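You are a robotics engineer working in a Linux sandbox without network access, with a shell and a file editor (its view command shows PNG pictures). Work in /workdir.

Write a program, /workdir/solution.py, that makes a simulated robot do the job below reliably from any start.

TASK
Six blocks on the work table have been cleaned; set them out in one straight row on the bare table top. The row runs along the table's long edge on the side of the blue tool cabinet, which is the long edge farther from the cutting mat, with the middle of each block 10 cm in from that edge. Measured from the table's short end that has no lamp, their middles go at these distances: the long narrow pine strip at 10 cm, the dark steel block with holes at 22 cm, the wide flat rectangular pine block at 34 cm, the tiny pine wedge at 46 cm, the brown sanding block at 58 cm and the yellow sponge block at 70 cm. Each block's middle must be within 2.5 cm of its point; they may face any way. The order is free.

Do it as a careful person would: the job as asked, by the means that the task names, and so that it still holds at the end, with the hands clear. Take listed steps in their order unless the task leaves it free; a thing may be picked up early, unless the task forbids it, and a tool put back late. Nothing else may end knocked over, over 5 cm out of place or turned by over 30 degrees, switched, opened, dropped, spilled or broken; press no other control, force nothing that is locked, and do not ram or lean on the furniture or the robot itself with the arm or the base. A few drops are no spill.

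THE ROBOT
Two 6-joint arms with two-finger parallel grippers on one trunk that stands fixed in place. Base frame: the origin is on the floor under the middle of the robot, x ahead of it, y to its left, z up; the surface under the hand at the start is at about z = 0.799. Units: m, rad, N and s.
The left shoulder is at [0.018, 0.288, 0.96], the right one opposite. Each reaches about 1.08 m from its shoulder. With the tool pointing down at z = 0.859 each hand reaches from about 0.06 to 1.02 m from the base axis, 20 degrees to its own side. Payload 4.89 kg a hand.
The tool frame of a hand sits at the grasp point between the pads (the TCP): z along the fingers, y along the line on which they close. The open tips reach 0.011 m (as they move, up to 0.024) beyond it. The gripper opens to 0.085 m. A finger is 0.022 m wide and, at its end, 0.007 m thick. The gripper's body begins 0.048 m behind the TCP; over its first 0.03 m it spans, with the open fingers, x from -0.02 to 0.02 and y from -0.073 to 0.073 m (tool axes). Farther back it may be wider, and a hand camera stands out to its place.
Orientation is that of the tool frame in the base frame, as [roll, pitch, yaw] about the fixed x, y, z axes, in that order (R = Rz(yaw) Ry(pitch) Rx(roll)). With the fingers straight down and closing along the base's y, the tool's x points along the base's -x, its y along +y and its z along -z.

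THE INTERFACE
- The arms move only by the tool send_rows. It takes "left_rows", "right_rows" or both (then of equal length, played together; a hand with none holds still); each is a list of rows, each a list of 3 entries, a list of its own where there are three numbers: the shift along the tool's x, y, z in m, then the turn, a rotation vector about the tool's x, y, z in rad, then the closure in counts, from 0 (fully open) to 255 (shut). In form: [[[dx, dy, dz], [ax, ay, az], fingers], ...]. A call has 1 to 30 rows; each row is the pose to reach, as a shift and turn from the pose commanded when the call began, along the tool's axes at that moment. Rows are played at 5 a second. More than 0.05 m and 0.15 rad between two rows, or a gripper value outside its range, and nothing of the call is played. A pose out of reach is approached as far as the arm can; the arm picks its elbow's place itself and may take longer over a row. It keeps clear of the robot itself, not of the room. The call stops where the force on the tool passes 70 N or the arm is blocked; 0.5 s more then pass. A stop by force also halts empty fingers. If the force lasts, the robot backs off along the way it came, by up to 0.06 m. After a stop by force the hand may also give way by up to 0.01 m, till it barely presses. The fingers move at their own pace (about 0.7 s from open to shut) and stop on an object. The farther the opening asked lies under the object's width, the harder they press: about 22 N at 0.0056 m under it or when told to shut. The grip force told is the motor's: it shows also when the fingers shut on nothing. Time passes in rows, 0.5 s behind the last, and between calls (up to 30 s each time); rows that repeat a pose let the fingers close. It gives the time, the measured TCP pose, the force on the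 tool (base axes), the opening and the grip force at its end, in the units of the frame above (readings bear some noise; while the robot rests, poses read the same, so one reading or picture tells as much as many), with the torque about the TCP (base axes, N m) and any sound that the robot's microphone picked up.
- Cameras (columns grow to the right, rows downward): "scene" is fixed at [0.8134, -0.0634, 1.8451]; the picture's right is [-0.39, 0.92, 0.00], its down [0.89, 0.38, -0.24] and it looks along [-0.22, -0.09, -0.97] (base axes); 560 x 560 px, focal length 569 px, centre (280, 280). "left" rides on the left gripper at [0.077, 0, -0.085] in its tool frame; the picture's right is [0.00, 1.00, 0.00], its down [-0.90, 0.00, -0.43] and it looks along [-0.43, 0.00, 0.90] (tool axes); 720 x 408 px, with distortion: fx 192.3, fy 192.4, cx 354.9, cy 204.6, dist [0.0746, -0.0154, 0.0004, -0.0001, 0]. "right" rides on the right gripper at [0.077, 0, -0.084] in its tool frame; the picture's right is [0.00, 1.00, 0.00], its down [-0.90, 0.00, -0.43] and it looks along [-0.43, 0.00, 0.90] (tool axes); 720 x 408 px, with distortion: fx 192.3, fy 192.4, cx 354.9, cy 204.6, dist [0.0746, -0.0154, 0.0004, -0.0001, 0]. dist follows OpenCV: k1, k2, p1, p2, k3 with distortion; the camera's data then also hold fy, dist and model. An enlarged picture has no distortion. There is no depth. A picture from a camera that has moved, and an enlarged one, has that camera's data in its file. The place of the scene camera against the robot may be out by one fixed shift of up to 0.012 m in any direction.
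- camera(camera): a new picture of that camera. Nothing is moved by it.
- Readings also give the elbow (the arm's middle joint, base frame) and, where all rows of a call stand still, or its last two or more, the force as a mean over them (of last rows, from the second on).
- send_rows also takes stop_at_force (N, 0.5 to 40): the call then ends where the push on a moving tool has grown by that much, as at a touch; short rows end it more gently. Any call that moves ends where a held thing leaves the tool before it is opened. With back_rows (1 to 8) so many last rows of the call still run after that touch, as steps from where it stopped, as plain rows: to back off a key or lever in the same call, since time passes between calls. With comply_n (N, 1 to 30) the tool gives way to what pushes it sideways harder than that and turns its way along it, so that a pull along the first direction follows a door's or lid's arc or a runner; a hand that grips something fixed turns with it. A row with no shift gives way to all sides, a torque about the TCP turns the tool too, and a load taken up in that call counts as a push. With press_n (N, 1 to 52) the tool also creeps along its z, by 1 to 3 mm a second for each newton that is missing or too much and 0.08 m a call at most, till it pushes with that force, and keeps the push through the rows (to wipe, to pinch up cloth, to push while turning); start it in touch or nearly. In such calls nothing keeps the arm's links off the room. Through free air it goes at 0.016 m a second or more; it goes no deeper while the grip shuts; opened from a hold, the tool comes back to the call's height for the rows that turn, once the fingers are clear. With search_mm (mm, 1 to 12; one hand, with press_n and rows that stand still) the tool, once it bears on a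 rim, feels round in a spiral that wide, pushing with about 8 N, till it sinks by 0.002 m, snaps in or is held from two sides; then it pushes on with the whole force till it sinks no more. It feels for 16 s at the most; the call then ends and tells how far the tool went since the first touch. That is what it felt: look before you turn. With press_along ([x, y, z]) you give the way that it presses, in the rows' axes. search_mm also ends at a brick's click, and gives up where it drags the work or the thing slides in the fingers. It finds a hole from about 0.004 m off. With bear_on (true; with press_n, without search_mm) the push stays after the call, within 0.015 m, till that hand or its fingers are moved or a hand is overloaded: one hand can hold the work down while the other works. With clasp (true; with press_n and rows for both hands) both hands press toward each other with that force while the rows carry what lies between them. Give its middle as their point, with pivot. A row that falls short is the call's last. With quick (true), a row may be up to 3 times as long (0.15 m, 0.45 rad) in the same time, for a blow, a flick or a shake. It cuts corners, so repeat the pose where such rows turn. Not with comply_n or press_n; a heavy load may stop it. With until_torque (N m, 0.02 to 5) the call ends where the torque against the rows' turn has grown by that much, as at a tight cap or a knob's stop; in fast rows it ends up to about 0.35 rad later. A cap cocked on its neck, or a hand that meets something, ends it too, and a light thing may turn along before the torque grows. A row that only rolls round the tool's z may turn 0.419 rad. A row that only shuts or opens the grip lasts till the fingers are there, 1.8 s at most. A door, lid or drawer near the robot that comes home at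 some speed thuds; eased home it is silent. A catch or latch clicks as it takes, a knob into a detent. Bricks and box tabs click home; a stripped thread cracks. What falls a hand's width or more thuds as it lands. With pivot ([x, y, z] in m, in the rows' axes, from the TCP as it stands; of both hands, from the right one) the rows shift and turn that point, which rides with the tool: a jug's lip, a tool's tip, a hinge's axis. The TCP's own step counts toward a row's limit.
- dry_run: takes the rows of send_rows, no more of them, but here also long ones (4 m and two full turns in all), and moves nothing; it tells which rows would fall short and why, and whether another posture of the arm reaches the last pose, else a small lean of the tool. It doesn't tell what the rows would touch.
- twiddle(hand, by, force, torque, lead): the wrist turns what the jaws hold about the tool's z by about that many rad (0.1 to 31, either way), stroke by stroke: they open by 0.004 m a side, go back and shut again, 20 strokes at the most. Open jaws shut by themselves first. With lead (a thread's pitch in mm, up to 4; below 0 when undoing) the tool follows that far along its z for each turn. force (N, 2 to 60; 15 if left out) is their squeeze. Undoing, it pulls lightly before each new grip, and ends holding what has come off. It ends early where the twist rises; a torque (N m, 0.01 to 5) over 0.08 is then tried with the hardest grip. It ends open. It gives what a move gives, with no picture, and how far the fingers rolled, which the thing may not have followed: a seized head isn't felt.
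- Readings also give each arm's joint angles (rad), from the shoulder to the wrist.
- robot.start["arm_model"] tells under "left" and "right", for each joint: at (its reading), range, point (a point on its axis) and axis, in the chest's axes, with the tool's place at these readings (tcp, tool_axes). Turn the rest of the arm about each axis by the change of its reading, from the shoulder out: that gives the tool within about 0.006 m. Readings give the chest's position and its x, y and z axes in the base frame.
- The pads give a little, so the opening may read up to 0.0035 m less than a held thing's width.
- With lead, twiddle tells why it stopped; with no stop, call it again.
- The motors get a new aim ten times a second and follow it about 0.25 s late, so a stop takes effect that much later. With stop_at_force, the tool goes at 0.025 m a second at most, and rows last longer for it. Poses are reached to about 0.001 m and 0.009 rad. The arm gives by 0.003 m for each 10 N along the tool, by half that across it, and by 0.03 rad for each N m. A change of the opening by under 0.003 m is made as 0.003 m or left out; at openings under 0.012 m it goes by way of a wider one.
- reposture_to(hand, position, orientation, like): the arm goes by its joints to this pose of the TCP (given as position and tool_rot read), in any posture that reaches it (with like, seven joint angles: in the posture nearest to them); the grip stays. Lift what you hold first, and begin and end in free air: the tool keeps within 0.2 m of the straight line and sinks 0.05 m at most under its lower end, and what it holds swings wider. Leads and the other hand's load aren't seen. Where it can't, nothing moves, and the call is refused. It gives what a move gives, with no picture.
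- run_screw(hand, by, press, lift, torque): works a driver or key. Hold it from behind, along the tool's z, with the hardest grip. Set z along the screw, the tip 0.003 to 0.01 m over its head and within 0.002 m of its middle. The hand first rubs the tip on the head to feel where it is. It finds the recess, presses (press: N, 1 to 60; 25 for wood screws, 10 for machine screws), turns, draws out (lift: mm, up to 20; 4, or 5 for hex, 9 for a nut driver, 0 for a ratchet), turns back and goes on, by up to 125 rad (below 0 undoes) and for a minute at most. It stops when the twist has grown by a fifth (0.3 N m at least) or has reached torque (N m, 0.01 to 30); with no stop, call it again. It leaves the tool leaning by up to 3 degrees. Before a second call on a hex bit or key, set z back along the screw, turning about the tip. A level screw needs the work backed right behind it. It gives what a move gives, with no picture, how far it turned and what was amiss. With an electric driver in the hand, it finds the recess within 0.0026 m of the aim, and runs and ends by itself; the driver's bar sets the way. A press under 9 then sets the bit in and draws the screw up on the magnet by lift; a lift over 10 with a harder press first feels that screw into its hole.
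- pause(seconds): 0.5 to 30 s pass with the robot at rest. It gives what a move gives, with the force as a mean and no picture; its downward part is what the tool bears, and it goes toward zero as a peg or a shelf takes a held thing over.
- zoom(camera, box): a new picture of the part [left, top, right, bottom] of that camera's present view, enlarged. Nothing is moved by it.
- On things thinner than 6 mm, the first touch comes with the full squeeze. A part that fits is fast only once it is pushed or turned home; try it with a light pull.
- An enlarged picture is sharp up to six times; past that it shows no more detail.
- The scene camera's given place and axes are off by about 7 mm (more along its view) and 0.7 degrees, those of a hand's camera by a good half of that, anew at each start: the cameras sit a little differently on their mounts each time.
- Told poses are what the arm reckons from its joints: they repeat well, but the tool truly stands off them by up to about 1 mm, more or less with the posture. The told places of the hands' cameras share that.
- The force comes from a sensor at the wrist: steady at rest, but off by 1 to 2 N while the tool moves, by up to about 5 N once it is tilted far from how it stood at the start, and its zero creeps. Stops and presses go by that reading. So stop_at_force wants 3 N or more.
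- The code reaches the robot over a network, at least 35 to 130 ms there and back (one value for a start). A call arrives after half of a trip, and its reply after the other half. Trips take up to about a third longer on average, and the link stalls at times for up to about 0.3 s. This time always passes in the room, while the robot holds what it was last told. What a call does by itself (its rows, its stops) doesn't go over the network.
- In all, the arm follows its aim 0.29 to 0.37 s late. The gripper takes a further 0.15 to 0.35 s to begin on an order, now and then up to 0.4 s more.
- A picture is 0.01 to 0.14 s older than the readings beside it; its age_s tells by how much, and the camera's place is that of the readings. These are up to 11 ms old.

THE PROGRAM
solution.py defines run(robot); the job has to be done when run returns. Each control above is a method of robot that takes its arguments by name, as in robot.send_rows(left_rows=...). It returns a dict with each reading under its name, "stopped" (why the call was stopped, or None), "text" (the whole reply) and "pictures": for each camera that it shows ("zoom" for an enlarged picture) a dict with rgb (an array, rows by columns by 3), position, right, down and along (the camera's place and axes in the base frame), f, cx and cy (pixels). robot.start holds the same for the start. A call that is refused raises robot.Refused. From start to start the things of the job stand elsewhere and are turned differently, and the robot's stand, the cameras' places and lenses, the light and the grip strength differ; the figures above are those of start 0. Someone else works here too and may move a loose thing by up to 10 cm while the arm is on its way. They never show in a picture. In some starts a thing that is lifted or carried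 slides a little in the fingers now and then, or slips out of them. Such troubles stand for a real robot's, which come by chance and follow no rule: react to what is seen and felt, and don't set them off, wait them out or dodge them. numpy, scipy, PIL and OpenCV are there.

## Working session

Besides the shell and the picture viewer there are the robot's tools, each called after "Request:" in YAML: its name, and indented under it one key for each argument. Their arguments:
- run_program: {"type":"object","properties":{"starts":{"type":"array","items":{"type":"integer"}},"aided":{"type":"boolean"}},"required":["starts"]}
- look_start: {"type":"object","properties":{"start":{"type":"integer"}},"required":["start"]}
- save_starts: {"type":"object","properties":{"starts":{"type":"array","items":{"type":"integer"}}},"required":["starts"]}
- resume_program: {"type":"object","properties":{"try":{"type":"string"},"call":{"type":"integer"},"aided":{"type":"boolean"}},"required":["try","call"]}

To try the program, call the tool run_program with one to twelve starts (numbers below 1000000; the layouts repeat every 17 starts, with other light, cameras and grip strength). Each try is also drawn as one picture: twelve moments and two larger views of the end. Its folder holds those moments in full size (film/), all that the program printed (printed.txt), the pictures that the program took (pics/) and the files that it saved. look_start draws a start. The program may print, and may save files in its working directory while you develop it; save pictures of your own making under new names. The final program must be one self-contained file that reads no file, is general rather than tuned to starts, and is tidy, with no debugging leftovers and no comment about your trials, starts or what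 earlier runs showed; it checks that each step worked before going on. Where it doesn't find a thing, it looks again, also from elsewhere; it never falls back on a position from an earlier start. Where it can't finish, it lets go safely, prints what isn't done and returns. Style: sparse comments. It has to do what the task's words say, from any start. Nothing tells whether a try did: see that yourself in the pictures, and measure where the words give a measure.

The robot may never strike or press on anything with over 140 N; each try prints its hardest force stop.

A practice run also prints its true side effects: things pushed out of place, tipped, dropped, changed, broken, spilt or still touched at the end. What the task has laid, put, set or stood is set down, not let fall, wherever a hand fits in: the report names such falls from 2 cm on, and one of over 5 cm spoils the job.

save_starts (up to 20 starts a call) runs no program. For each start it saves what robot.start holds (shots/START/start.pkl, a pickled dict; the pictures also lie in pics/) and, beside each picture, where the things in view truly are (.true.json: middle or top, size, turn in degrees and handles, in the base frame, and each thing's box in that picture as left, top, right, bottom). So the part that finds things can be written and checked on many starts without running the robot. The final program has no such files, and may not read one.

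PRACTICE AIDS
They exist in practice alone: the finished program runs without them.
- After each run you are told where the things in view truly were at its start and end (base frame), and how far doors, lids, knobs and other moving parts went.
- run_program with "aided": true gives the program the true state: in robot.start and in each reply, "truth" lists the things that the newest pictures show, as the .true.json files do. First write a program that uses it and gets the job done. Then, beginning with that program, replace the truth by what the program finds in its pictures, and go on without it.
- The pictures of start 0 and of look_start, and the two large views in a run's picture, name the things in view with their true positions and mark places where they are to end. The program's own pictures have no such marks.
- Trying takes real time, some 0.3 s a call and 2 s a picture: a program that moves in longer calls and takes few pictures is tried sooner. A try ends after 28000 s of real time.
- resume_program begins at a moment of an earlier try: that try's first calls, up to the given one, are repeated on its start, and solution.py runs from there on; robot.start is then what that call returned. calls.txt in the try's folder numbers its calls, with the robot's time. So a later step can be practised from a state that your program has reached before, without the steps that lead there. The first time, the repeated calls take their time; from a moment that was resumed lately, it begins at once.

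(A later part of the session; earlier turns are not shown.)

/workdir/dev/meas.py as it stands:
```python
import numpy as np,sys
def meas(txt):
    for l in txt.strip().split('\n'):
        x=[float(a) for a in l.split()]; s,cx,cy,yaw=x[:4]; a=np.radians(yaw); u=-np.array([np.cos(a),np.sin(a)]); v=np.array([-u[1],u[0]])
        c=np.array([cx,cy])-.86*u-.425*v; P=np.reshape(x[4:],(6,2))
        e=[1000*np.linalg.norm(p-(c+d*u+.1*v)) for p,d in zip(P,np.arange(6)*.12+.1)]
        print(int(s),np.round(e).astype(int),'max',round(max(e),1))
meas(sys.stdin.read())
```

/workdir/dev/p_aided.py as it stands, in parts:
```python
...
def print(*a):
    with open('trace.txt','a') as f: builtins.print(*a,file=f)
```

Request:
run_program:
  starts: [114,115,116,117,118,119,120,121,122,123,124,125]

```text
start 114: the program ran to its end; ended at 268 s after 176 calls; force stops 0; side effects: none; picture: runs/023_start114/film.png
truly, at the start (base frame, m): pine strip middle [0.649, 0.236, 0.808], turned 135.0 degrees; work table middle [1.17, -0.244, 0.4], turned 135.0 degrees; steel setup block middle [0.798, 0.208, 0.824], turned 135.0 degrees; pine blank middle [0.688, 0.059, 0.808], turned 135.0 degrees; wood scrap middle [0.796, 0.117, 0.808], turned 16.0 degrees; sanding block middle [0.878, -0.069, 0.814], turned 135.0 degrees; wax sponge middle [0.95, -0.156, 0.813]
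truly, at the end (base frame, m): pine strip middle [0.403, 0.061, 0.808], turned -135.0 degrees; work table middle [1.17, -0.244, 0.4], turned 135.0 degrees; steel setup block middle [0.487, -0.022, 0.824], turned -135.0 degrees; pine blank middle [0.573, -0.107, 0.808], turned -135.0 degrees; wood scrap middle [0.658, -0.193, 0.808], turned 43.0 degrees; sanding block middle [0.745, -0.275, 0.814], turned -135.0 degrees; wax sponge middle [0.825, -0.365, 0.813]
truly, parts that move: screw case catch turns from 0 (shut) to 80 (open) degrees: -0 at the start, -0 to -0 on the way, -0 at the end; screw case lid turns from 0 (shut) to 115 (open) degrees: -0 at the start, -0 to -0 on the way, -0 at the end
All six blocks are in place.

start 115: the program ran to its end; ended at 264 s after 169 calls; force stops 0; side effects: none; picture: runs/023_start115/film.png
truly, at the start (base frame, m): pine strip middle [0.586, 0.17, 0.808], turned 135.0 degrees; work table middle [1.135, -0.208, 0.4], turned 135.0 degrees; steel setup block middle [0.768, 0.083, 0.824], turned 135.0 degrees; pine blank middle [0.602, -0.086, 0.808], turned 135.0 degrees; wood scrap middle [0.661, 0.097, 0.808], turned 117.0 degrees; sanding block middle [0.846, -0.054, 0.814], turned 135.0 degrees; wax sponge middle [0.943, -0.252, 0.813]
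truly, at the end (base frame, m): pine strip middle [0.369, 0.099, 0.808], turned -135.0 degrees; work table middle [1.135, -0.208, 0.4], turned 135.0 degrees; steel setup block middle [0.454, 0.017, 0.824], turned -135.0 degrees; pine blank middle [0.539, -0.07, 0.808], turned -136.0 degrees; wood scrap middle [0.623, -0.154, 0.808], turned 46.0 degrees; sanding block middle [0.71, -0.238, 0.814], turned -135.0 degrees; wax sponge middle [0.791, -0.327, 0.813]
truly, parts that move: screw case lid turns from 0 (shut) to 115 (open) degrees: -0 at the start, -0 to -0 on the way, -0 at the end; screw case catch turns from 0 (shut) to 80 (open) degrees: -0 at the start, -0 to -0 on the way, -0 at the end
All six blocks are in place.

start 116: the program ran to its end; ended at 324 s after 197 calls; force stops 0; side effects: none; picture: runs/023_start116/film.png
truly, at the start (base frame, m): pine strip middle [0.577, 0.164, 0.808], turned 135.0 degrees; work table middle [1.135, -0.208, 0.4], turned 135.0 degrees; steel setup block middle [0.707, 0.082, 0.824], turned 135.0 degrees; pine blank middle [0.614, -0.156, 0.808], turned 135.0 degrees; wood scrap middle [0.819, 0.108, 0.808], turned -62.0 degrees; sanding block middle [0.85, -0.099, 0.814], turned 135.0 degrees; wax sponge middle [0.859, -0.354, 0.813]
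truly, at the end (base frame, m): pine strip middle [0.368, 0.098, 0.808], turned -135.0 degrees; work table middle [1.135, -0.208, 0.4], turned 135.0 degrees; steel setup block middle [0.452, 0.012, 0.824], turned -135.0 degrees; pine blank middle [0.538, -0.072, 0.808], turned -135.0 degrees; wood scrap middle [0.621, -0.157, 0.808], turned -134.0 degrees; sanding block middle [0.709, -0.239, 0.814], turned -134.0 degrees; wax sponge middle [0.794, -0.326, 0.813]
truly, parts that move: screw case lid turns from 0 (shut) to 115 (open) degrees: -0 at the start, -0 to -0 on the way, -0 at the end
All six blocks are in place.

start 117: the program ran to its end; ended at 479 s after 330 calls; force stops 0; side effects: none; picture: runs/023_start117/film.png
truly, at the start (base frame, m): pine strip middle [0.694, 0.136, 0.808], turned 135.0 degrees; work table middle [1.135, -0.208, 0.4], turned 135.0 degrees; steel setup block middle [0.762, 0.143, 0.824], turned 135.0 degrees; pine blank middle [0.633, -0.104, 0.808], turned 135.0 degrees; wood scrap middle [0.863, 0.088, 0.808], turned -93.0 degrees; sanding block middle [0.783, -0.207, 0.814], turned 135.0 degrees; wax sponge middle [0.902, -0.151, 0.813]
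truly, at the end (base frame, m): pine strip middle [0.368, 0.101, 0.808], turned -135.0 degrees; work table middle [1.135, -0.208, 0.4], turned 135.0 degrees; steel setup block middle [0.455, 0.015, 0.824], turned -135.0 degrees; pine blank middle [0.538, -0.069, 0.808], turned -135.0 degrees; wood scrap middle [0.621, -0.156, 0.808], turned -133.0 degrees; sanding block middle [0.707, -0.228, 0.814], turned -136.0 degrees; wax sponge middle [0.795, -0.322, 0.813]
truly, parts that move: screw case lid turns from 0 (shut) to 115 (open) degrees: -0 at the start, -0 to -0 on the way, -0 at the end
Not in place: sanding

start 118: the program ran to its end; ended at 295 s after 182 calls; force stops 0; side effects: none; picture: runs/023_start118/film.png
truly, at the start (base frame, m): pine strip middle [0.572, 0.119, 0.808], turned 135.0 degrees; work table middle [1.17, -0.244, 0.4], turned 135.0 degrees; steel setup block middle [0.786, -0.033, 0.824], turned 135.0 degrees; pine blank middle [0.619, -0.151, 0.808], turned 135.0 degrees; wood scrap middle [0.851, 0.106, 0.808], turned -39.0 degrees; sanding block middle [0.868, -0.238, 0.814], turned 135.0 degrees; wax sponge middle [0.957, -0.291, 0.813]
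truly, at the end (base frame, m): pine strip middle [0.404, 0.065, 0.808], turned -135.0 degrees; work table middle [1.17, -0.244, 0.4], turned 135.0 degrees; steel setup block middle [0.489, -0.022, 0.824], turned -135.0 degrees; pine blank middle [0.574, -0.106, 0.808], turned -135.0 degrees; wood scrap middle [0.659, -0.192, 0.808], turned 44.0 degrees; sanding block middle [0.745, -0.274, 0.814], turned -135.0 degrees; wax sponge middle [0.83, -0.358, 0.813]
truly, parts that move: screw case lid turns from 0 (shut) to 115 (open) degrees: -0 at the start, -0 to -0 on the way, -0 at the end; screw case catch turns from 0 (shut) to 80 (open) degrees: -0 at the start, -0 to -0 on the way, -0 at the end
All six blocks are in place.

start 119: the program ran to its end; ended at 266 s after 172 calls; force stops 0; side effects: none; picture: runs/023_start119/film.png
truly, at the start (base frame, m): pine strip middle [0.491, 0.039, 0.808], turned 135.0 degrees; work table middle [1.135, -0.279, 0.4], turned 135.0 degrees; steel setup block middle [0.694, -0.003, 0.824], turned 135.0 degrees; pine blank middle [0.819, -0.007, 0.808], turned 135.0 degrees; wood scrap middle [0.708, 0.085, 0.808], turned 133.0 degrees; sanding block middle [0.775, -0.156, 0.814], turned 135.0 degrees; wax sponge middle [0.952, -0.349, 0.813]
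truly, at the end (base frame, m): pine strip middle [0.369, 0.028, 0.808], turned -135.0 degrees; work table middle [1.135, -0.279, 0.4], turned 135.0 degrees; steel setup block middle [0.455, -0.055, 0.824], turned -135.0 degrees; pine blank middle [0.539, -0.142, 0.808], turned -135.0 degrees; wood scrap middle [0.623, -0.227, 0.808], turned 47.0 degrees; sanding block middle [0.71, -0.309, 0.814], turned -135.0 degrees; wax sponge middle [0.792, -0.398, 0.813]
truly, parts that move: screw case catch turns from 0 (shut) to 80 (open) degrees: -0 at the start, -0 to -0 on the way, -0 at the end; screw case lid turns from 0 (shut) to 115 (open) degrees: -0 at the start, -0 to -0 on the way, -0 at the end
All six blocks are in place.

start 120: the program ran to its end; ended at 288 s after 177 calls; force stops 0; side effects: none; picture: runs/023_start120/film.png
truly, at the start (base frame, m): pine strip middle [0.552, 0.218, 0.808], turned 135.0 degrees; work table middle [1.17, -0.244, 0.4], turned 135.0 degrees; steel setup block middle [0.805, 0.185, 0.824], turned 135.0 degrees; pine blank middle [0.705, 0.086, 0.808], turned 135.0 degrees; wood scrap middle [0.658, 0.162, 0.808], turned 92.0 degrees; sanding block middle [0.794, -0.142, 0.814], turned 135.0 degrees; wax sponge middle [0.929, -0.139, 0.813]
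truly, at the end (base frame, m): pine strip middle [0.403, 0.065, 0.808], turned -135.0 degrees; work table middle [1.17, -0.244, 0.4], turned 135.0 degrees; steel setup block middle [0.488, -0.022, 0.824], turned -135.0 degrees; pine blank middle [0.572, -0.106, 0.808], turned -135.0 degrees; wood scrap middle [0.659, -0.19, 0.808], turned 47.0 degrees; sanding block middle [0.744, -0.275, 0.814], turned -135.0 degrees; wax sponge middle [0.829, -0.358, 0.813]
truly, parts that move: screw case lid turns from 0 (shut) to 115 (open) degrees: -0 at the start, -0 to -0 on the way, -0 at the end
All six blocks are in place.

start 121: the program ran to its end; ended at 286 s after 179 calls; force stops 0; side effects: none; picture: runs/023_start121/film.png
truly, at the start (base frame, m): pine strip middle [0.744, 0.219, 0.808], turned 90.0 degrees; work table middle [0.655, -0.45, 0.4], turned 90.0 degrees; steel setup block middle [0.814, 0.158, 0.824], turned 90.0 degrees; pine blank middle [0.617, 0.223, 0.808], turned 90.0 degrees; wood scrap middle [0.614, 0.074, 0.808], turned 164.0 degrees; sanding block middle [0.438, -0.02, 0.814], turned 90.0 degrees; wax sponge middle [0.442, -0.229, 0.813]; screw case catch middle [0.624, -0.39, 0.817], turned to -0.0 degrees (shut 0.0, open 80.0); screw case lid middle [0.591, -0.426, 0.82], turned to -0.0 degrees (shut 0.0, open 115.0); clear screw case middle [0.592, -0.427, 0.809], turned 90.0 degrees; wood screw middle [0.761, -0.069, 0.805], turned -177.0 degrees; wood screw middle [0.78, -0.067, 0.805], turned -15.0 degrees; steel dish middle [0.78, -0.07, 0.807], turned 90.0 degrees; countersink bit middle [0.728, -0.458, 0.805], turned -68.0 degrees
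truly, at the end (base frame, m): pine strip middle [0.331, 0.312, 0.808], turned 180.0 degrees; work table middle [0.655, -0.45, 0.4], turned 90.0 degrees; steel setup block middle [0.33, 0.19, 0.824], turned 180.0 degrees; pine blank middle [0.328, 0.072, 0.808], turned -1.0 degrees; wood scrap middle [0.33, -0.049, 0.808], turned 177.0 degrees; sanding block middle [0.331, -0.169, 0.814], turned -179.0 degrees; wax sponge middle [0.325, -0.288, 0.813]; paste wax tin lid middle [0.33, -0.65, 0.83], turned 90.0 degrees; paste wax tin middle [0.33, -0.65, 0.816], turned 90.0 degrees; slotted pine stand middle [0.547, -0.635, 0.843], turned 90.0 degrees; screw case lid middle [0.591, -0.426, 0.82], turned to -0.0 degrees (shut 0.0, open 115.0); clear screw case middle [0.592, -0.427, 0.809], turned 90.0 degrees; screw case catch middle [0.624, -0.39, 0.817], turned to -0.0 degrees (shut 0.0, open 80.0); hilt button middle [0.37, -0.815, 0.839], slid to -0.0 (shut 0.0, open 0.002); wooden bracket middle [0.717, -0.617, 0.838], turned -169.0 degrees; countersink bit middle [0.728, -0.458, 0.805], turned -68.0 degrees
truly, parts that move: screw case catch turns from 0 (shut) to 80 (open) degrees: -0 at the start, -0 to -0 on the way, -0 at the end; screw case lid turns from 0 (shut) to 115 (open) degrees: -0 at the start, -0 to -0 on the way, -0 at the end; hilt button slides from 0 (shut) to 2 (open) mm: -0 at the start, -0 to -0 on the way, -0 at the end
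All six blocks are in place.

start 122: the program ran to its end; ended at 275 s after 172 calls; force stops 0; side effects: none; picture: runs/023_start122/film.png
truly, at the start (base frame, m): pine strip middle [0.536, 0.205, 0.808], turned 135.0 degrees; work table middle [1.135, -0.279, 0.4], turned 135.0 degrees; steel setup block middle [0.754, 0.187, 0.824], turned 135.0 degrees; pine blank middle [0.588, -0.097, 0.808], turned 135.0 degrees; wood scrap middle [0.831, 0.173, 0.808], turned 108.0 degrees; sanding block middle [0.787, -0.093, 0.814], turned 135.0 degrees; wax sponge middle [0.834, -0.347, 0.813]
truly, at the end (base frame, m): pine strip middle [0.369, 0.027, 0.808], turned -135.0 degrees; work table middle [1.135, -0.279, 0.4], turned 135.0 degrees; steel setup block middle [0.455, -0.058, 0.824], turned -135.0 degrees; pine blank middle [0.538, -0.141, 0.808], turned -135.0 degrees; wood scrap middle [0.624, -0.224, 0.808], turned 46.0 degrees; sanding block middle [0.711, -0.31, 0.814], turned -135.0 degrees; wax sponge middle [0.796, -0.394, 0.813]
truly, parts that move: screw case lid turns from 0 (shut) to 115 (open) degrees: -0 at the start, -0 to -0 on the way, -0 at the end; screw case catch turns from 0 (shut) to 80 (open) degrees: -0 at the start, -0 to -0 on the way, -0 at the end
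All six blocks are in place.

start 123: the program ran to its end; ended at 270 s after 169 calls; force stops 0; side effects: none; picture: runs/023_start123/film.png
truly, at the start (base frame, m): pine strip middle [0.604, 0.189, 0.808], turned 135.0 degrees; work table middle [1.135, -0.208, 0.4], turned 135.0 degrees; steel setup block middle [0.758, 0.078, 0.824], turned 135.0 degrees; pine blank middle [0.685, 0.054, 0.808], turned 135.0 degrees; wood scrap middle [0.903, 0.08, 0.808], turned 62.0 degrees; sanding block middle [0.865, -0.074, 0.814], turned 135.0 degrees; wax sponge middle [0.812, -0.156, 0.813]; wood screw middle [0.94, 0.136, 0.805], turned -132.0 degrees
truly, at the end (base frame, m): pine strip middle [0.368, 0.098, 0.808], turned -135.0 degrees; work table middle [1.135, -0.208, 0.4], turned 135.0 degrees; steel setup block middle [0.452, 0.013, 0.824], turned -135.0 degrees; pine blank middle [0.537, -0.071, 0.808], turned -134.0 degrees; wood scrap middle [0.62, -0.156, 0.808], turned 42.0 degrees; sanding block middle [0.707, -0.239, 0.814], turned -135.0 degrees; wax sponge middle [0.79, -0.327, 0.813]
truly, parts that move: screw case lid turns from 0 (shut) to 115 (open) degrees: -0 at the start, -0 to -0 on the way, -0 at the end
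All six blocks are in place.

start 124: the program ran to its end; ended at 268 s after 172 calls; force stops 0; side effects: none; picture: runs/023_start124/film.png
truly, at the start (base frame, m): pine strip middle [0.686, 0.238, 0.808], turned 135.0 degrees; work table middle [1.135, -0.138, 0.4], turned 135.0 degrees; steel setup block middle [0.888, 0.147, 0.824], turned 135.0 degrees; pine blank middle [0.592, 0.189, 0.808], turned 135.0 degrees; wood scrap middle [0.77, 0.038, 0.808], turned 151.0 degrees; sanding block middle [0.884, -0.003, 0.814], turned 135.0 degrees; wax sponge middle [0.897, -0.182, 0.813]; wood screw middle [0.94, 0.207, 0.805], turned -132.0 degrees; wood screw middle [0.953, 0.221, 0.805], turned 30.0 degrees
truly, at the end (base frame, m): pine strip middle [0.369, 0.167, 0.808], turned -135.0 degrees; work table middle [1.135, -0.138, 0.4], turned 135.0 degrees; steel setup block middle [0.452, 0.082, 0.824], turned -135.0 degrees; pine blank middle [0.539, -0.002, 0.808], turned -136.0 degrees; wood scrap middle [0.623, -0.087, 0.808], turned -137.0 degrees; sanding block middle [0.71, -0.174, 0.814], turned 135.0 degrees; wax sponge middle [0.791, -0.258, 0.813]
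truly, parts that move: screw case lid turns from 0 (shut) to 115 (open) degrees: -0 at the start, -0 to -0 on the way, -0 at the end; screw case catch turns from 0 (shut) to 80 (open) degrees: -0 at the start, -0 to -0 on the way, -0 at the end
All six blocks are in place.

start 125: the program ran to its end; ended at 277 s after 178 calls; force stops 0; side effects: none; picture: runs/023_start125/film.png
truly, at the start (base frame, m): pine strip middle [0.522, 0.308, 0.808], turned 135.0 degrees; work table middle [1.1, -0.173, 0.4], turned 135.0 degrees; steel setup block middle [0.658, 0.402, 0.824], turned 135.0 degrees; pine blank middle [0.606, 0.36, 0.808], turned 135.0 degrees; wood scrap middle [0.843, 0.111, 0.808], turned -5.0 degrees; sanding block middle [0.767, -0.006, 0.814], turned 135.0 degrees; wax sponge middle [0.73, -0.105, 0.813]
truly, at the end (base frame, m): pine strip middle [0.334, 0.133, 0.808], turned 45.0 degrees; work table middle [1.1, -0.173, 0.4], turned 135.0 degrees; steel setup block middle [0.42, 0.047, 0.824], turned -135.0 degrees; pine blank middle [0.502, -0.037, 0.808], turned -135.0 degrees; wood scrap middle [0.588, -0.122, 0.808], turned 43.0 degrees; sanding block middle [0.672, -0.205, 0.814], turned -133.0 degrees; wax sponge middle [0.76, -0.288, 0.813]
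truly, parts that move: screw case lid turns from 0 (shut) to 115 (open) degrees: -0 at the start, -0 to -0 on the way, -0 at the end
All six blocks are in place.
```

```bash
cd /workdir && cp solution.py dev/final_v2.py && python dev/meas.py <<'E'
114 1.17 -0.244 135 0.403 0.061 0.487 -0.022 0.573 -0.107 0.658 -0.193 0.745 -0.275 0.825 -0.365
115 1.135 -0.208 135 0.369 0.099 0.454 0.017 0.539 -0.07 0.623 -0.154 0.71 -0.238 0.791 -0.327
116 1.135 -0.208 135 0.368 0.098 0.452 0.012 0.538 -0.072 0.621 -0.157 0.709 -0.239 0.794 -0.326
117 1.135 -0.208 135 0.368 0.101 0.455 0.015 0.538 -0.069 0.621 -0.156 0.707 -0.228 0.795 -0.322
118 1.17 -0.244 135 0.404 0.065 0.489 -0.022 0.574 -0.106 0.659 -0.192 0.745 -0.274 0.83 -0.358
119 1.135 -0.279 135 0.369 0.028 0.455 -0.055 0.539 -0.142 0.623 -0.227 0.71 -0.309 0.792 -0.398
120 1.17 -0.244 135 0.403 0.065 0.488 -0.022 0.572 -0.106 0.659 -0.19 0.744 -0.275 0.829 -0.358
121 0.655 -0.45 90 0.331 0.312 0.33 0.19 0.328 0.072 0.33 -0.049 0.331 -0.169 0.325 -0.288
122 1.135 -0.279 135 0.369 0.027 0.455 -0.058 0.538 -0.141 0.624 -0.224 0.711 -0.31 0.796 -0.394
123 1.135 -0.208 135 0.368 0.098 0.452 0.013 0.537 -0.071 0.62 -0.156 0.707 -0.239 0.79 -0.327
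124 1.135 -0.138 135 0.369 0.167 0.452 0.082 0.539 -0.002 0.623 -0.087 0.71 -0.174 0.791 -0.258
125 1.1 -0.173 135 0.334 0.133 0.42 0.047 0.502 -0.037 0.588 -0.122 0.672 -0.205 0.76 -0.288
E
for d in runs/023_*; do echo $d $(ls $d/pics/*scene.png | wc -l); done; cut -c1-170 runs/023_start117/calls.txt | head -340 | awk '{print}' | sed -n 40,335p | cut -c1-150
```

```text
114 [3 1 1 2 3 5] max 4.8
115 [1 3 2 1 3 3] max 3.3
116 [2 3 2 2 2 2] max 2.8
117 [ 1  2  1  2 12  4] max 11.8
118 [2 2 2 2 3 4] max 4.0
119 [1 3 2 1 3 2] max 3.3
120 [1 1 1 2 2 3] max 3.3
121 [2 0 3 1 1 5] max 5.4
122 [2 3 1 3 4 4] max 4.3
123 [2 2 1 3 1 3] max 3.1
124 [3 3 2 2 5 3] max 5.0
125 [2 4 2 2 0 3] max 3.6
runs/023_start114 10
runs/023_start115 10
runs/023_start116 11
runs/023_start117 24
runs/023_start118 11
runs/023_start119 10
runs/023_start120 10
runs/023_start121 10
runs/023_start122 10
runs/023_start123 10
runs/023_start124 10
runs/023_start125 10
40 61.6 s zoom
41 62.4 s zoom
42 63.0 s zoom
43 63.4 s zoom
44 64.0 s zoom
45 64.7 s zoom
46 65.3 s zoom
47 66.3 s zoom
48 67.0 s zoom
49 67.9 s zoom
50 73.5 s send_rows
51 73.6 s zoom
52 75.5 s send_rows
53 76.5 s send_rows
54 80.7 s send_rows
55 82.3 s send_rows
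56 83.9 s send_rows
57 87.7 s send_rows
58 89.0 s send_rows
59 90.3 s send_rows
60 93.0 s send_rows
61 94.3 s send_rows
62 95.5 s send_rows
63 97.1 s send_rows
64 99.1 s send_rows
65 100.5 s send_rows
66 104.2 s send_rows
67 104.3 s camera
68 104.7 s zoom
69 105.0 s zoom
70 106.1 s zoom
71 106.7 s zoom
72 107.0 s zoom
73 107.8 s zoom
74 108.6 s zoom
75 109.2 s zoom
76 110.0 s zoom
77 110.4 s zoom
78 111.3 s zoom
79 116.3 s send_rows
80 116.4 s zoom
81 119.8 s send_rows
82 119.9 s zoom
83 121.6 s send_rows
84 123.0 s send_rows
85 127.2 s send_rows
86 128.8 s send_rows
87 130.4 s send_rows
88 133.1 s send_rows
89 135.5 s send_rows
90 137.1 s send_rows
91 139.1 s send_rows
92 140.4 s send_rows
93 144.1 s send_rows
94 144.2 s camera
95 144.6 s zoom
96 145.0 s zoom
97 146.1 s zoom
98 146.5 s zoom
99 147.0 s zoom
100 147.8 s zoom
101 152.9 s send_rows
102 153.0 s zoom
103 157.7 s send_rows
104 157.8 s zoom
105 159.8 s send_rows
106 160.8 s send_rows
107 165.1 s send_rows
108 166.4 s send_rows
109 168.1 s send_rows
110 171.9 s send_rows
111 174.2 s send_rows
112 175.4 s send_rows
113 177.4 s send_rows
114 178.4 s send_rows
115 182.2 s send_rows
116 182.3 s camera
117 182.7 s zoom
118 183.0 s zoom
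119 184.1 s zoom
120 184.5 s zoom
121 185.0 s zoom
122 185.8 s zoom
123 190.6 s send_rows
124 190.7 s zoom
125 195.1 s send_rows
126 199.7 s send_rows
127 199.8 s zoom
128 202.0 s send_rows
129 203.8 s send_rows
130 208.0 s send_rows
131 209.6 s send_rows
132 211.2 s send_rows
133 214.8 s send_rows
134 217.2 s send_rows
135 218.8 s send_rows
136 220.8 s send_rows
137 222.4 s send_rows
138 227.4 s send_rows
139 227.5 s camera
140 227.9 s zoom
141 228.3 s zoom
142 229.4 s zoom
143 229.9 s zoom
144 230.3 s zoom
145 231.2 s zoom
146 235.9 s send_rows
147 236.0 s zoom
148 240.5 s send_rows
149 240.6 s zoom
150 243.0 s send_rows
151 244.4 s send_rows
152 248.6 s send_rows
153 250.0 s send_rows
154 251.6 s send_rows
155 255.4 s send_rows
156 257.8 s send_rows
157 259.4 s send_rows
158 261.4 s send_rows
159 262.8 s send_rows
160 267.2 s send_rows
161 267.3 s camera
162 267.7 s zoom
163 268.1 s zoom
164 269.2 s zoom
165 269.7 s zoom
166 270.1 s zoom
167 270.9 s zoom
168 275.5 s send_rows
169 275.6 s zoom
170 279.7 s send_rows
171 283.8 s send_rows
172 283.9 s zoom
173 286.0 s send_rows
174 287.5 s send_rows
175 291.7 s send_rows
176 293.3 s send_rows
177 294.9 s send_rows
178 298.7 s send_rows
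179 301.2 s send_rows
180 302.8 s send_rows
181 304.8 s send_rows
182 306.6 s send_rows
183 310.6 s send_rows
184 310.7 s camera
185 311.1 s zoom
186 311.4 s zoom
187 312.5 s zoom
188 312.9 s zoom
189 313.3 s zoom
190 314.0 s zoom
191 318.4 s send_rows
192 318.5 s zoom
193 322.5 s send_rows
194 322.6 s camera
195 323.0 s zoom
196 323.4 s zoom
197 324.4 s zoom
198 324.9 s zoom
199 325.3 s zoom
200 326.0 s zoom
201 330.4 s send_rows
202 330.5 s zoom
203 334.3 s send_rows
204 334.4 s camera
205 334.8 s zoom
206 335.1 s zoom
207 336.2 s zoom
208 336.6 s zoom
209 337.0 s zoom
210 337.7 s zoom
211 342.1 s send_rows
212 342.2 s zoom
213 346.0 s send_rows
214 346.1 s camera
215 346.5 s zoom
216 346.8 s zoom
217 347.7 s zoom
218 348.1 s zoom
219 348.4 s zoom
220 349.1 s zoom
221 353.3 s send_rows
222 353.4 s zoom
223 357.3 s send_rows
224 357.4 s camera
225 357.7 s zoom
226 358.0 s zoom
227 358.8 s zoom
228 359.2 s zoom
229 359.5 s zoom
230 360.1 s zoom
231 364.4 s send_rows
232 364.5 s zoom
233 368.3 s send_rows
234 368.4 s camera
235 368.7 s zoom
236 369.0 s zoom
237 369.9 s zoom
238 370.3 s zoom
239 370.6 s zoom
240 371.3 s zoom
241 375.5 s send_rows
242 375.6 s zoom
243 379.6 s send_rows
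244 379.7 s camera
245 380.0 s zoom
246 380.3 s zoom
247 381.2 s zoom
248 381.5 s zoom
249 381.9 s zoom
250 382.5 s zoom
251 386.8 s send_rows
252 386.9 s zoom
253 390.9 s send_rows
254 391.0 s camera
255 391.4 s zoom
256 391.6 s zoom
257 392.6 s zoom
258 393.0 s zoom
259 393.3 s zoom
260 394.0 s zoom
261 398.3 s send_rows
262 398.4 s zoom
263 402.4 s send_rows
264 402.5 s camera
265 402.9 s zoom
266 403.1 s zoom
267 404.1 s zoom
268 404.4 s zoom
269 404.8 s zoom
270 405.5 s zoom
271 409.7 s send_rows
272 409.8 s zoom
273 413.8 s send_rows
274 413.9 s camera
275 414.3 s zoom
276 414.6 s zoom
277 415.5 s zoom
278 415.9 s zoom
279 416.3 s zoom
280 416.9 s zoom
281 421.4 s send_rows
282 421.5 s zoom
283 425.4 s send_rows
284 425.6 s camera
285 426.0 s zoom
286 426.3 s zoom
287 427.6 s zoom
288 428.1 s zoom
289 428.5 s zoom
290 429.3 s zoom
291 433.8 s send_rows
292 433.9 s zoom
293 438.0 s send_rows
294 438.1 s camera
295 438.5 s zoom
296 438.8 s zoom
297 439.9 s zoom
298 440.3 s zoom
299 440.8 s zoom
300 441.5 s zoom
301 446.1 s send_rows
302 446.2 s zoom
303 450.2 s send_rows
304 450.3 s camera
305 450.7 s zoom
306 451.1 s zoom
307 452.4 s zoom
308 452.8 s zoom
309 453.2 s zoom
310 454.1 s zoom
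311 458.6 s send_rows
312 458.7 s zoom
313 462.8 s send_rows
314 462.9 s camera
315 463.4 s zoom
316 463.7 s zoom
317 464.8 s zoom
318 465.2 s zoom
319 465.7 s zoom
320 466.5 s zoom
321 470.9 s send_rows
322 471.0 s zoom
323 475.1 s send_rows
324 475.2 s camera
325 475.6 s zoom
326 476.0 s zoom
327 477.1 s zoom
328 477.4 s zoom
329 477.9 s zoom
330 478.7 s zoom
```

View /workdir/runs/023_start117/film.png

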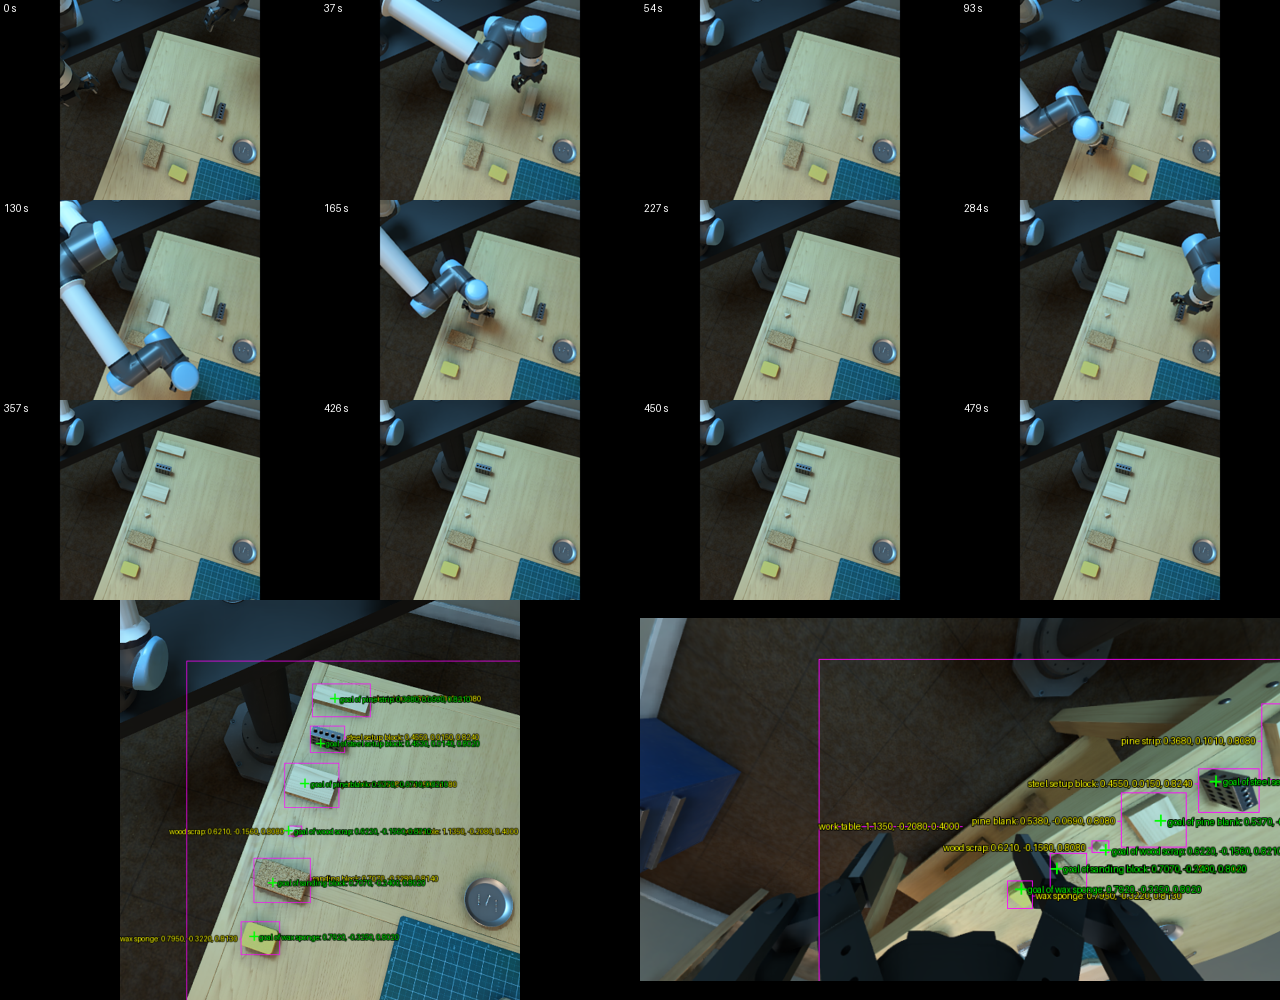

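```bash
cd /workdir && cat dev/p_log.py; ls runs/023_start117/pics | head -60 | tr '\n' ' '; ls runs/023_start117/film; sed -n 1,200p dev/p_plan.py
```

```text
# ---- development logging only
import pickle, builtins, time, traceback
NAMES={'pine strip':'strip','steel setup block':'steel','pine blank':'blank','wood scrap':'wedge','sanding block':'sanding','wax sponge':'sponge','work table':'table','steel dish':'dish'}
LOG=[]; TRUTH={}; NOW=[0]
def say(*a):
    with open('trace.txt','a') as f: builtins.print('%6.1f'%NOW[0],*a,file=f)
def note(r):
    for t in r.get('truth',[]) or []: TRUTH[NAMES.get(t['name'],t['name'])]=t
_call=Job.call
def call(s,name,**kw):
    r=_call(s,name,**kw); note(r); NOW[0]=s.reading['time_s']
    if r.get('stopped'): say('  STOP',r['stopped'][:70])
    return r
Job.call=call
_identify=Job.identify
def identify(s,name,view,xy):
    if view is None: say('  no view',name); return _identify(s,name,view,xy)
    t=time.time(); m=_identify(s,name,view,xy); q,b=m.quality,m.body
    LOG.append(dict(kind='identify',name=name,cam=view.camera,jpg=cv2.imencode('.png',view.picture['rgb'])[1],pic={k:v for k,v in view.picture.items() if k!='rgb'},clear=cv2.imencode('.png',view.clear)[1],xy=xy,truth=dict(TRUTH),mount=s.mounts[view.camera],top=s.top,table=(s.table.corner,s.table.axes),others=[(o.name,[m.height==o.height and m.foot is o.foot for m in MODELS[o.name]].index(True),o.xy,o.yaw) for o in s.blocks.values()],time=NOW[0]))
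    uv=lambda p: np.round((p-s.table.corner)@s.table.axes.T,3)
    say('  id',len(LOG)-1,name,view.camera,uv(xy),'q %.2f'%q,b and (uv(b.xy),round(np.degrees(b.yaw)),b.height),(b and name in TRUTH) and 'err %s'%np.round(1000*(b.xy-TRUTH[name]['centre'][:2]),1),'%.1fs'%(time.time()-t))
    return m
Job.identify=identify
_scene=Job.scene_view
def scene_view(s,xy=None,half=None):
    view=_scene(s,xy,half)
    if xy is None and s.planner: LOG.append(dict(kind='survey',cam='scene',jpg=cv2.imencode('.png',view.picture['rgb'])[1],pic={k:v for k,v in view.picture.items() if k!='rgb'},truth=dict(TRUTH),mount=s.mounts['scene'],top=s.top,table=(s.table.corner,s.table.axes),time=NOW[0])); say('survey',len(LOG)-1)
    return view
Job.scene_view=scene_view
_transfer=Job.transfer
def transfer(s,p):
    say('transfer',p.block.name,p.arm.hand,'cost %.1f w %.3f o %.3f yaw %.2f->%.2f tilt %.2f'%(p.cost,p.width,p.opening,p.pick.yaw,p.place.yaw,p.pick.tilt),'to',np.round((p.placed.xy-s.table.corner)@s.table.axes.T,2),'clutter',[np.round((c.outline.mean(0)-s.table.corner)@s.table.axes.T,2).tolist() for c in s.clutter])
    _transfer(s,p)
Job.transfer=transfer
_holds=Job.holds
def holds(s,p):
    r=_holds(s,p); say('  holds',r,p.arm.read('opening'),p.arm.read('grasp_force'),'dz %.4f'%(p.arm.frame()[0][2]-p.pick.p[2])); return r
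Job.holds=holds
_lower=Job.lower
def lower(s,p):
    r=_lower(s,p); say('  lowered',r,'dz %.4f'%(p.arm.frame()[0][2]-p.pick.p[2])); return r
Job.lower=lower
_locate=Job.locate_table
def locate_table(s):
    _locate(s); say('table',s.table.corner.round(4),round(np.degrees(s.table.yaw),2),'top',round(s.top,4))
Job.locate_table=locate_table
_run=run
def run(robot):
    note(robot.start); t=time.time()
    try: _run(robot)
    except Exception: say(traceback.format_exc()); raise
    finally: say('end','%.0fs real'%(time.time()-t)); pickle.dump(LOG,open('log.pkl','wb'))
000_left.json 000_left.png 000_right.json 000_right.png 000_scene.json 000_scene.png 004_scene.json 004_scene.png 005_zoom.json 005_zoom.png 007_zoom.json 007_zoom.png 010_zoom.json 010_zoom.png 012_zoom.json 012_zoom.png 015_zoom.json 015_zoom.png 019_zoom.json 019_zoom.png 021_zoom.json 021_zoom.png 024_zoom.json 024_zoom.png 026_zoom.json 026_zoom.png 029_scene.json 029_scene.png 030_scene.json 030_scene.png 031_zoom.json 031_zoom.png 032_zoom.json 032_zoom.png 033_zoom.json 033_zoom.png 034_zoom.json 034_zoom.png 035_zoom.json 035_zoom.png 036_zoom.json 036_zoom.png 038_zoom.json 038_zoom.png 039_zoom.json 039_zoom.png 040_zoom.json 040_zoom.png 041_zoom.json 041_zoom.png 042_zoom.json 042_zoom.png 043_zoom.json 043_zoom.png 044_zoom.json 044_zoom.png 046_zoom.json 046_zoom.png 047_zoom.json 047_zoom.png 00_0s.png
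01_37s.png
02_54s.png
03_93s.png
04_130s.png
05_165s.png
06_227s.png
07_284s.png
08_357s.png
09_426s.png
10_450s.png
11_479s.png
# ---------------------------------------------------------------- planning

HOVER = 0.085
TILTS = (0.0, 0.15, -0.15, 0.3, -0.3, 0.45, -0.45, 0.6, 0.75)


@dataclass(frozen=True, eq=False)
class Plan:
    cost: float
    arm: Arm
    block: Body
    width: float
    opening: float
    pick: Pose
    placed: Body = None
    place: Pose = None
    way: list = None


def grips(block):
    """Ways to close the jaws on a block: middle between the pads, tool yaw, width and a cost."""
    corners = block.outline
    ways = []
    for n, a, b in zip(normals(corners), corners, np.roll(corners, -1, axis=0)):
        depth = (a - corners) @ n
        width, length = depth.max(), np.linalg.norm(b - a)
        if width > FULL_OPENING - 0.008 or ((a - block.top_outline) @ n).min() > 0.001:
            continue
        middle = corners[depth > width - 0.001].mean(0) + n * width / 2
        yaw = np.arctan2(-n[0], n[1])
        ways.append((middle, yaw, width, width / length))
        if len(corners) == 3:
            ways.append((middle, yaw + np.pi, width, width / length))
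        elif length > 0.10:
            ways += [(middle + slide * (b - a) / length, yaw, width, width / length + 70 * abs(slide))
                     for slide in (-0.028, -0.014, 0.014, 0.028)]
    return ways


def crowding(gap):
    return 6 * max(0.0, 1 - gap / 0.015) ** 2


def straining(arm, pose):
    _, stretch, roll = arm.posture(pose)
    return 12 * max(0.0, stretch - 0.76) + 10 * max(0.0, 0.28 - stretch) + 0.1 * abs(roll)


class Planner:
    def __init__(self, arms, table, top):
        self.arms, self.table, self.top = arms, table, top
        self.failed = []

    def failures(self, pose):
        return sum(np.linalg.norm(q.p - pose.p) + 0.05 * abs(q.yaw - pose.yaw) < 0.012 for q in self.failed)

    def hand_gap(self, pose, opening, obstacles):
        points = gripper_points(pose, opening) - self.top * UP
        return clearance(points, obstacles) if points[-len(HAND_HULL):, 2].min() > 0.012 else -1.0

    def picks(self, block, obstacles):
        near = [o for o in obstacles if outside(o.outline, block.xy) < 0.22]
        tip_heights = {max(0.004, block.height - 0.036), max(0.004, block.height - 0.024)}
        for (middle, yaw, width, cost), tip_height, tilt, arm in product(grips(block), tip_heights, TILTS, self.arms):
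            tip = tip_reach(width - 0.003)
            pad = tip - min(block.height - tip_height, 0.036) / 2
            z = self.top + tip_height + tip * np.cos(tilt) + 0.011 * abs(np.sin(tilt))
            xy = middle + pad * np.sin(tilt) * np.array([np.cos(yaw), np.sin(yaw)])
            pose = arm.unwound(Pose(lift(xy, z), yaw, tilt))
            if not (arm.reaches(pose) and arm.reaches(pose.raised(HOVER))):
                continue
            openings = [min(width + spare, FULL_OPENING) for spare in (0.024, 0.016, 0.010, 0.007)]
            gap, opening = max((min(self.hand_gap(pose, o, near), 1.5 * (o - width)), o) for o in openings)
            if gap > 0.001:
                cost += 4 * abs(tilt) + 20 * tip_height + crowding(gap) + straining(arm, pose)
                cost += 2 * self.failures(pose)
                yield Plan(cost, arm, block, width, opening, pose)

    def best(self, block, spots, obstacles):
        """The cheapest way to bring a block to one of the spots, given as (xy, cost), or None."""
        targets = []
        for (xy, cost), quarter in product(spots, range(4)):
            placed = block.at(xy, self.table.yaw + quarter * np.pi / 2)
            near = [o for o in obstacles if outside(o.outline, xy) < 0.22]
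            gap = clearance(placed.underside(), near)
            if gap > 0.005:
                targets.append((placed, near, cost + crowding(gap - 0.005) + 0.5 * (quarter % 2 == 0)))
        best = None
        for pick in sorted(self.picks(block, obstacles), key=lambda plan: plan.cost):
            for placed, near, cost in targets:
                if best and pick.cost + cost >= best.cost:
                    continue
                turn = placed.yaw - block.yaw
                xy = placed.xy + turn2(turn) @ (pick.pick.p[:2] - block.xy)
                pose = pick.arm.unwound(Pose(lift(xy, pick.pick.p[2]), pick.pick.yaw + turn, pick.pick.tilt))
                if not all(pick.arm.reaches(q) and pick.arm.reaches(q.raised(HOVER))
                           for q in (pose, pick.pick.toward(pose, 0.5))):
                    continue
                gap = self.hand_gap(pose, min(pick.width + 0.014, FULL_OPENING), near)
                cost += pick.cost + crowding(gap) + straining(pick.arm, pose) + 0.2 * abs(pose.yaw - pick.pick.yaw)
                if gap > 0.003 and (best is None or cost < best.cost):
                    best = replace(pick, cost=cost, placed=placed, place=pose)
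        if best is None:
            return None
        way = self.route(best, obstacles)
        return replace(best, way=way, cost=best.cost + 200 * (way[0].p[2] - best.pick.p[2]))

    def route(self, plan, obstacles):
        """Waypoints that carry the block low and round the other things, or else over them."""
        start, end = plan.pick, plan.place
        held = (plan.block.underside() + self.top * UP - start.p) @ start.axes
        way = end.p - start.p
        aside = np.cross(UP, way) / max(np.linalg.norm(way), 1e-6)
        for height, detour in product((0.02, 0.035, 0.048, 0.07), (0, 0.05, -0.05, 0.1, -0.1, 0.16, -0.16)):
            via = start.toward(end, 0.5)
            path = [q.raised(height) for q in (start, replace(via, p=via.p + detour * aside), end)]
            poses = [a.toward(b, k) for a, b in zip(path, path[1:]) for k in np.linspace(0, 1, 16)]
            points = np.concatenate([np.vstack([q.p + held @ q.axes.T, gripper_points(q, plan.width)]) for q in poses])
            if (all(plan.arm.reaches(q) for q in poses) and self.table.inset(path[1].p[:2]) > 0.05
                    and clearance(points - self.top * UP, obstacles) > 0.012):
                return path if detour else path[::2]
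        return [start.raised(0.095), end.raised(0.095)]
```

```bash
cd /workdir && cat > solution.py <<'E'
def run(robot):
    s=robot.start
    print({k:s[k] for k in s if k.startswith('right_') and 'joint' not in k}, s.get('stopped'))
    print(s.get('text','')[:300])
    robot.camera(camera='right')
E
```

```text
(no output)
```

Request:
resume_program:
  try: "runs/023_start117"
  call: 58

```text
start 117: the program ran to its end; ended at 89 s after 1 calls; force stops 0; side effects: sanding block is still touched; picture: runs/024_start117/film.png
truly, at the start (base frame, m): pine strip middle [0.694, 0.136, 0.808], turned 135.0 degrees; work table middle [1.135, -0.208, 0.4], turned 135.0 degrees; steel setup block middle [0.762, 0.143, 0.824], turned 135.0 degrees; pine blank middle [0.633, -0.104, 0.808], turned 135.0 degrees; wood scrap middle [0.863, 0.088, 0.808], turned -93.0 degrees; sanding block middle [0.783, -0.207, 0.814], turned 135.0 degrees; wax sponge middle [0.902, -0.151, 0.813]
truly, at the end (base frame, m): pine strip middle [0.694, 0.136, 0.808], turned 135.0 degrees; work table middle [1.135, -0.208, 0.4], turned 135.0 degrees; steel setup block middle [0.762, 0.143, 0.824], turned 135.0 degrees; pine blank middle [0.633, -0.104, 0.808], turned 135.0 degrees; wood scrap middle [0.863, 0.088, 0.808], turned -93.0 degrees; sanding block middle [0.714, -0.233, 0.814], turned -136.0 degrees; wax sponge middle [0.902, -0.151, 0.813]; clear screw case middle [1.074, -0.237, 0.809], turned 135.0 degrees; wood screw middle [0.94, 0.136, 0.805], turned -132.0 degrees
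truly, parts that move: screw case lid turns from 0 (shut) to 115 (open) degrees: -0 at the start, -0 to -0 on the way, -0 at the end
{'right_position': [0.7073, -0.2392, 0.8423], 'right_tool_rot': [-3.14, 0.0, -2.365], 'right_contact_force': [0.3, 0.2, 1.0], 'right_torque': [-0.02, 0.13, 0.01], 'right_opening': 0.062, 'right_grasp_force': 34.0, 'right_elbow': [0.298, -0.3959, 1.3112]} stopped in row 3 (right hand): the force on the tool changed by as much as was asked; the commanded pose now lies on the row's line, as far along as the tool got
time_s: 89.0
left_position: [0.3997, 0.5207, 1.0797]
left_tool_rot: [-3.138, 0.0, -3.142]
left_contact_force: [0.4, -0.4, 0.5]
left_torque: [0.07, 0.06, -0.01]
left_opening: 0.0853
left_grasp_force: 0.1
left_joint angles: [-0.679, -0.393, 0.0, 2.042, 1.648, 1.567, -0.677]
left_elbow: [-0.0621, 0.312
```

Request:
resume_program:
  try: "runs/023_start117"
  call: 60

```text
start 117: the program ran to its end; ended at 93 s after 1 calls; force stops 0; side effects: sanding block is still touched; picture: runs/025_start117/film.png
truly, at the start (base frame, m): pine strip middle [0.694, 0.136, 0.808], turned 135.0 degrees; work table middle [1.135, -0.208, 0.4], turned 135.0 degrees; steel setup block middle [0.762, 0.143, 0.824], turned 135.0 degrees; pine blank middle [0.633, -0.104, 0.808], turned 135.0 degrees; wood scrap middle [0.863, 0.088, 0.808], turned -93.0 degrees; sanding block middle [0.783, -0.207, 0.814], turned 135.0 degrees; wax sponge middle [0.902, -0.151, 0.813]
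truly, at the end (base frame, m): pine strip middle [0.694, 0.136, 0.808], turned 135.0 degrees; work table middle [1.135, -0.208, 0.4], turned 135.0 degrees; steel setup block middle [0.762, 0.143, 0.824], turned 135.0 degrees; pine blank middle [0.633, -0.104, 0.808], turned 135.0 degrees; wood scrap middle [0.863, 0.088, 0.808], turned -93.0 degrees; sanding block middle [0.707, -0.227, 0.814], turned -136.0 degrees; wax sponge middle [0.902, -0.151, 0.813]; screw case lid middle [1.073, -0.237, 0.82], turned to -0.0 degrees (shut 0.0, open 115.0); clear screw case middle [1.074, -0.237, 0.809], turned 135.0 degrees; wood screw middle [0.94, 0.136, 0.805], turned -132.0 degrees
truly, parts that move: screw case lid turns from 0 (shut) to 115 (open) degrees: -0 at the start, -0 to -0 on the way, -0 at the end
{'right_position': [0.7066, -0.2394, 0.8491], 'right_tool_rot': [3.138, 0.002, -2.347], 'right_contact_force': [-0.4, -0.1, 0.8], 'right_torque': [0.06, 0.02, -0.01], 'right_opening': 0.0515, 'right_grasp_force': 0.6, 'right_elbow': [0.294, -0.3969, 1.3142]} stopped in row 3 (right hand): the held thing left the tool; the commanded pose is now the measured one
time_s: 93.0
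left_position: [0.3996, 0.5207, 1.0797]
left_tool_rot: [-3.138, 0.0, -3.142]
left_contact_force: [0.5, -0.3, 0.0]
left_torque: [0.07, 0.07, -0.01]
left_opening: 0.0853
left_grasp_force: 0.1
left_joint angles: [-0.679, -0.393, 0.0, 2.042, 1.648, 1.567, -0.677]
left_elbow: [-0.0621, 0.312
```

Request:
resume_program:
  try: "runs/023_start117"
  call: 62

```text
start 117: the program ran to its end; ended at 96 s after 1 calls; force stops 0; side effects: sanding block is still touched; picture: runs/026_start117/film.png
truly, at the start (base frame, m): pine strip middle [0.694, 0.136, 0.808], turned 135.0 degrees; work table middle [1.135, -0.208, 0.4], turned 135.0 degrees; steel setup block middle [0.762, 0.143, 0.824], turned 135.0 degrees; pine blank middle [0.633, -0.104, 0.808], turned 135.0 degrees; wood scrap middle [0.863, 0.088, 0.808], turned -93.0 degrees; sanding block middle [0.783, -0.207, 0.814], turned 135.0 degrees; wax sponge middle [0.902, -0.151, 0.813]
truly, at the end (base frame, m): pine strip middle [0.694, 0.136, 0.808], turned 135.0 degrees; work table middle [1.135, -0.208, 0.4], turned 135.0 degrees; steel setup block middle [0.762, 0.143, 0.824], turned 135.0 degrees; pine blank middle [0.633, -0.104, 0.808], turned 135.0 degrees; wood scrap middle [0.863, 0.088, 0.808], turned -93.0 degrees; sanding block middle [0.707, -0.228, 0.814], turned -136.0 degrees; wax sponge middle [0.902, -0.151, 0.813]; screw case lid middle [1.073, -0.237, 0.82], turned to -0.0 degrees (shut 0.0, open 115.0); clear screw case middle [1.074, -0.237, 0.809], turned 135.0 degrees; wood screw middle [0.94, 0.136, 0.805], turned -132.0 degrees
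truly, parts that move: screw case lid turns from 0 (shut) to 115 (open) degrees: -0 at the start, -0 to -0 on the way, -0 at the end
{'right_position': [0.7066, -0.2395, 0.8492], 'right_tool_rot': [-3.14, 0.004, -2.347], 'right_contact_force': [0.0, -0.1, 0.6], 'right_torque': [0.09, 0.07, -0.01], 'right_opening': 0.0515, 'right_grasp_force': 0.6, 'right_elbow': [0.294, -0.3959, 1.3142]} stopped in row 3 (right hand): the force on the tool changed by as much as was asked; the commanded pose now lies on the row's line, as far along as the tool got
time_s: 95.5
left_position: [0.3997, 0.5207, 1.0797]
left_tool_rot: [-3.138, 0.0, -3.142]
left_contact_force: [0.5, -0.4, -0.5]
left_torque: [0.07, 0.08, -0.01]
left_opening: 0.0853
left_grasp_force: 0.1
left_joint angles: [-0.679, -0.393, 0.0, 2.042, 1.648, 1.567, -0.677]
left_elbow: [-0.0621, 0.31
```

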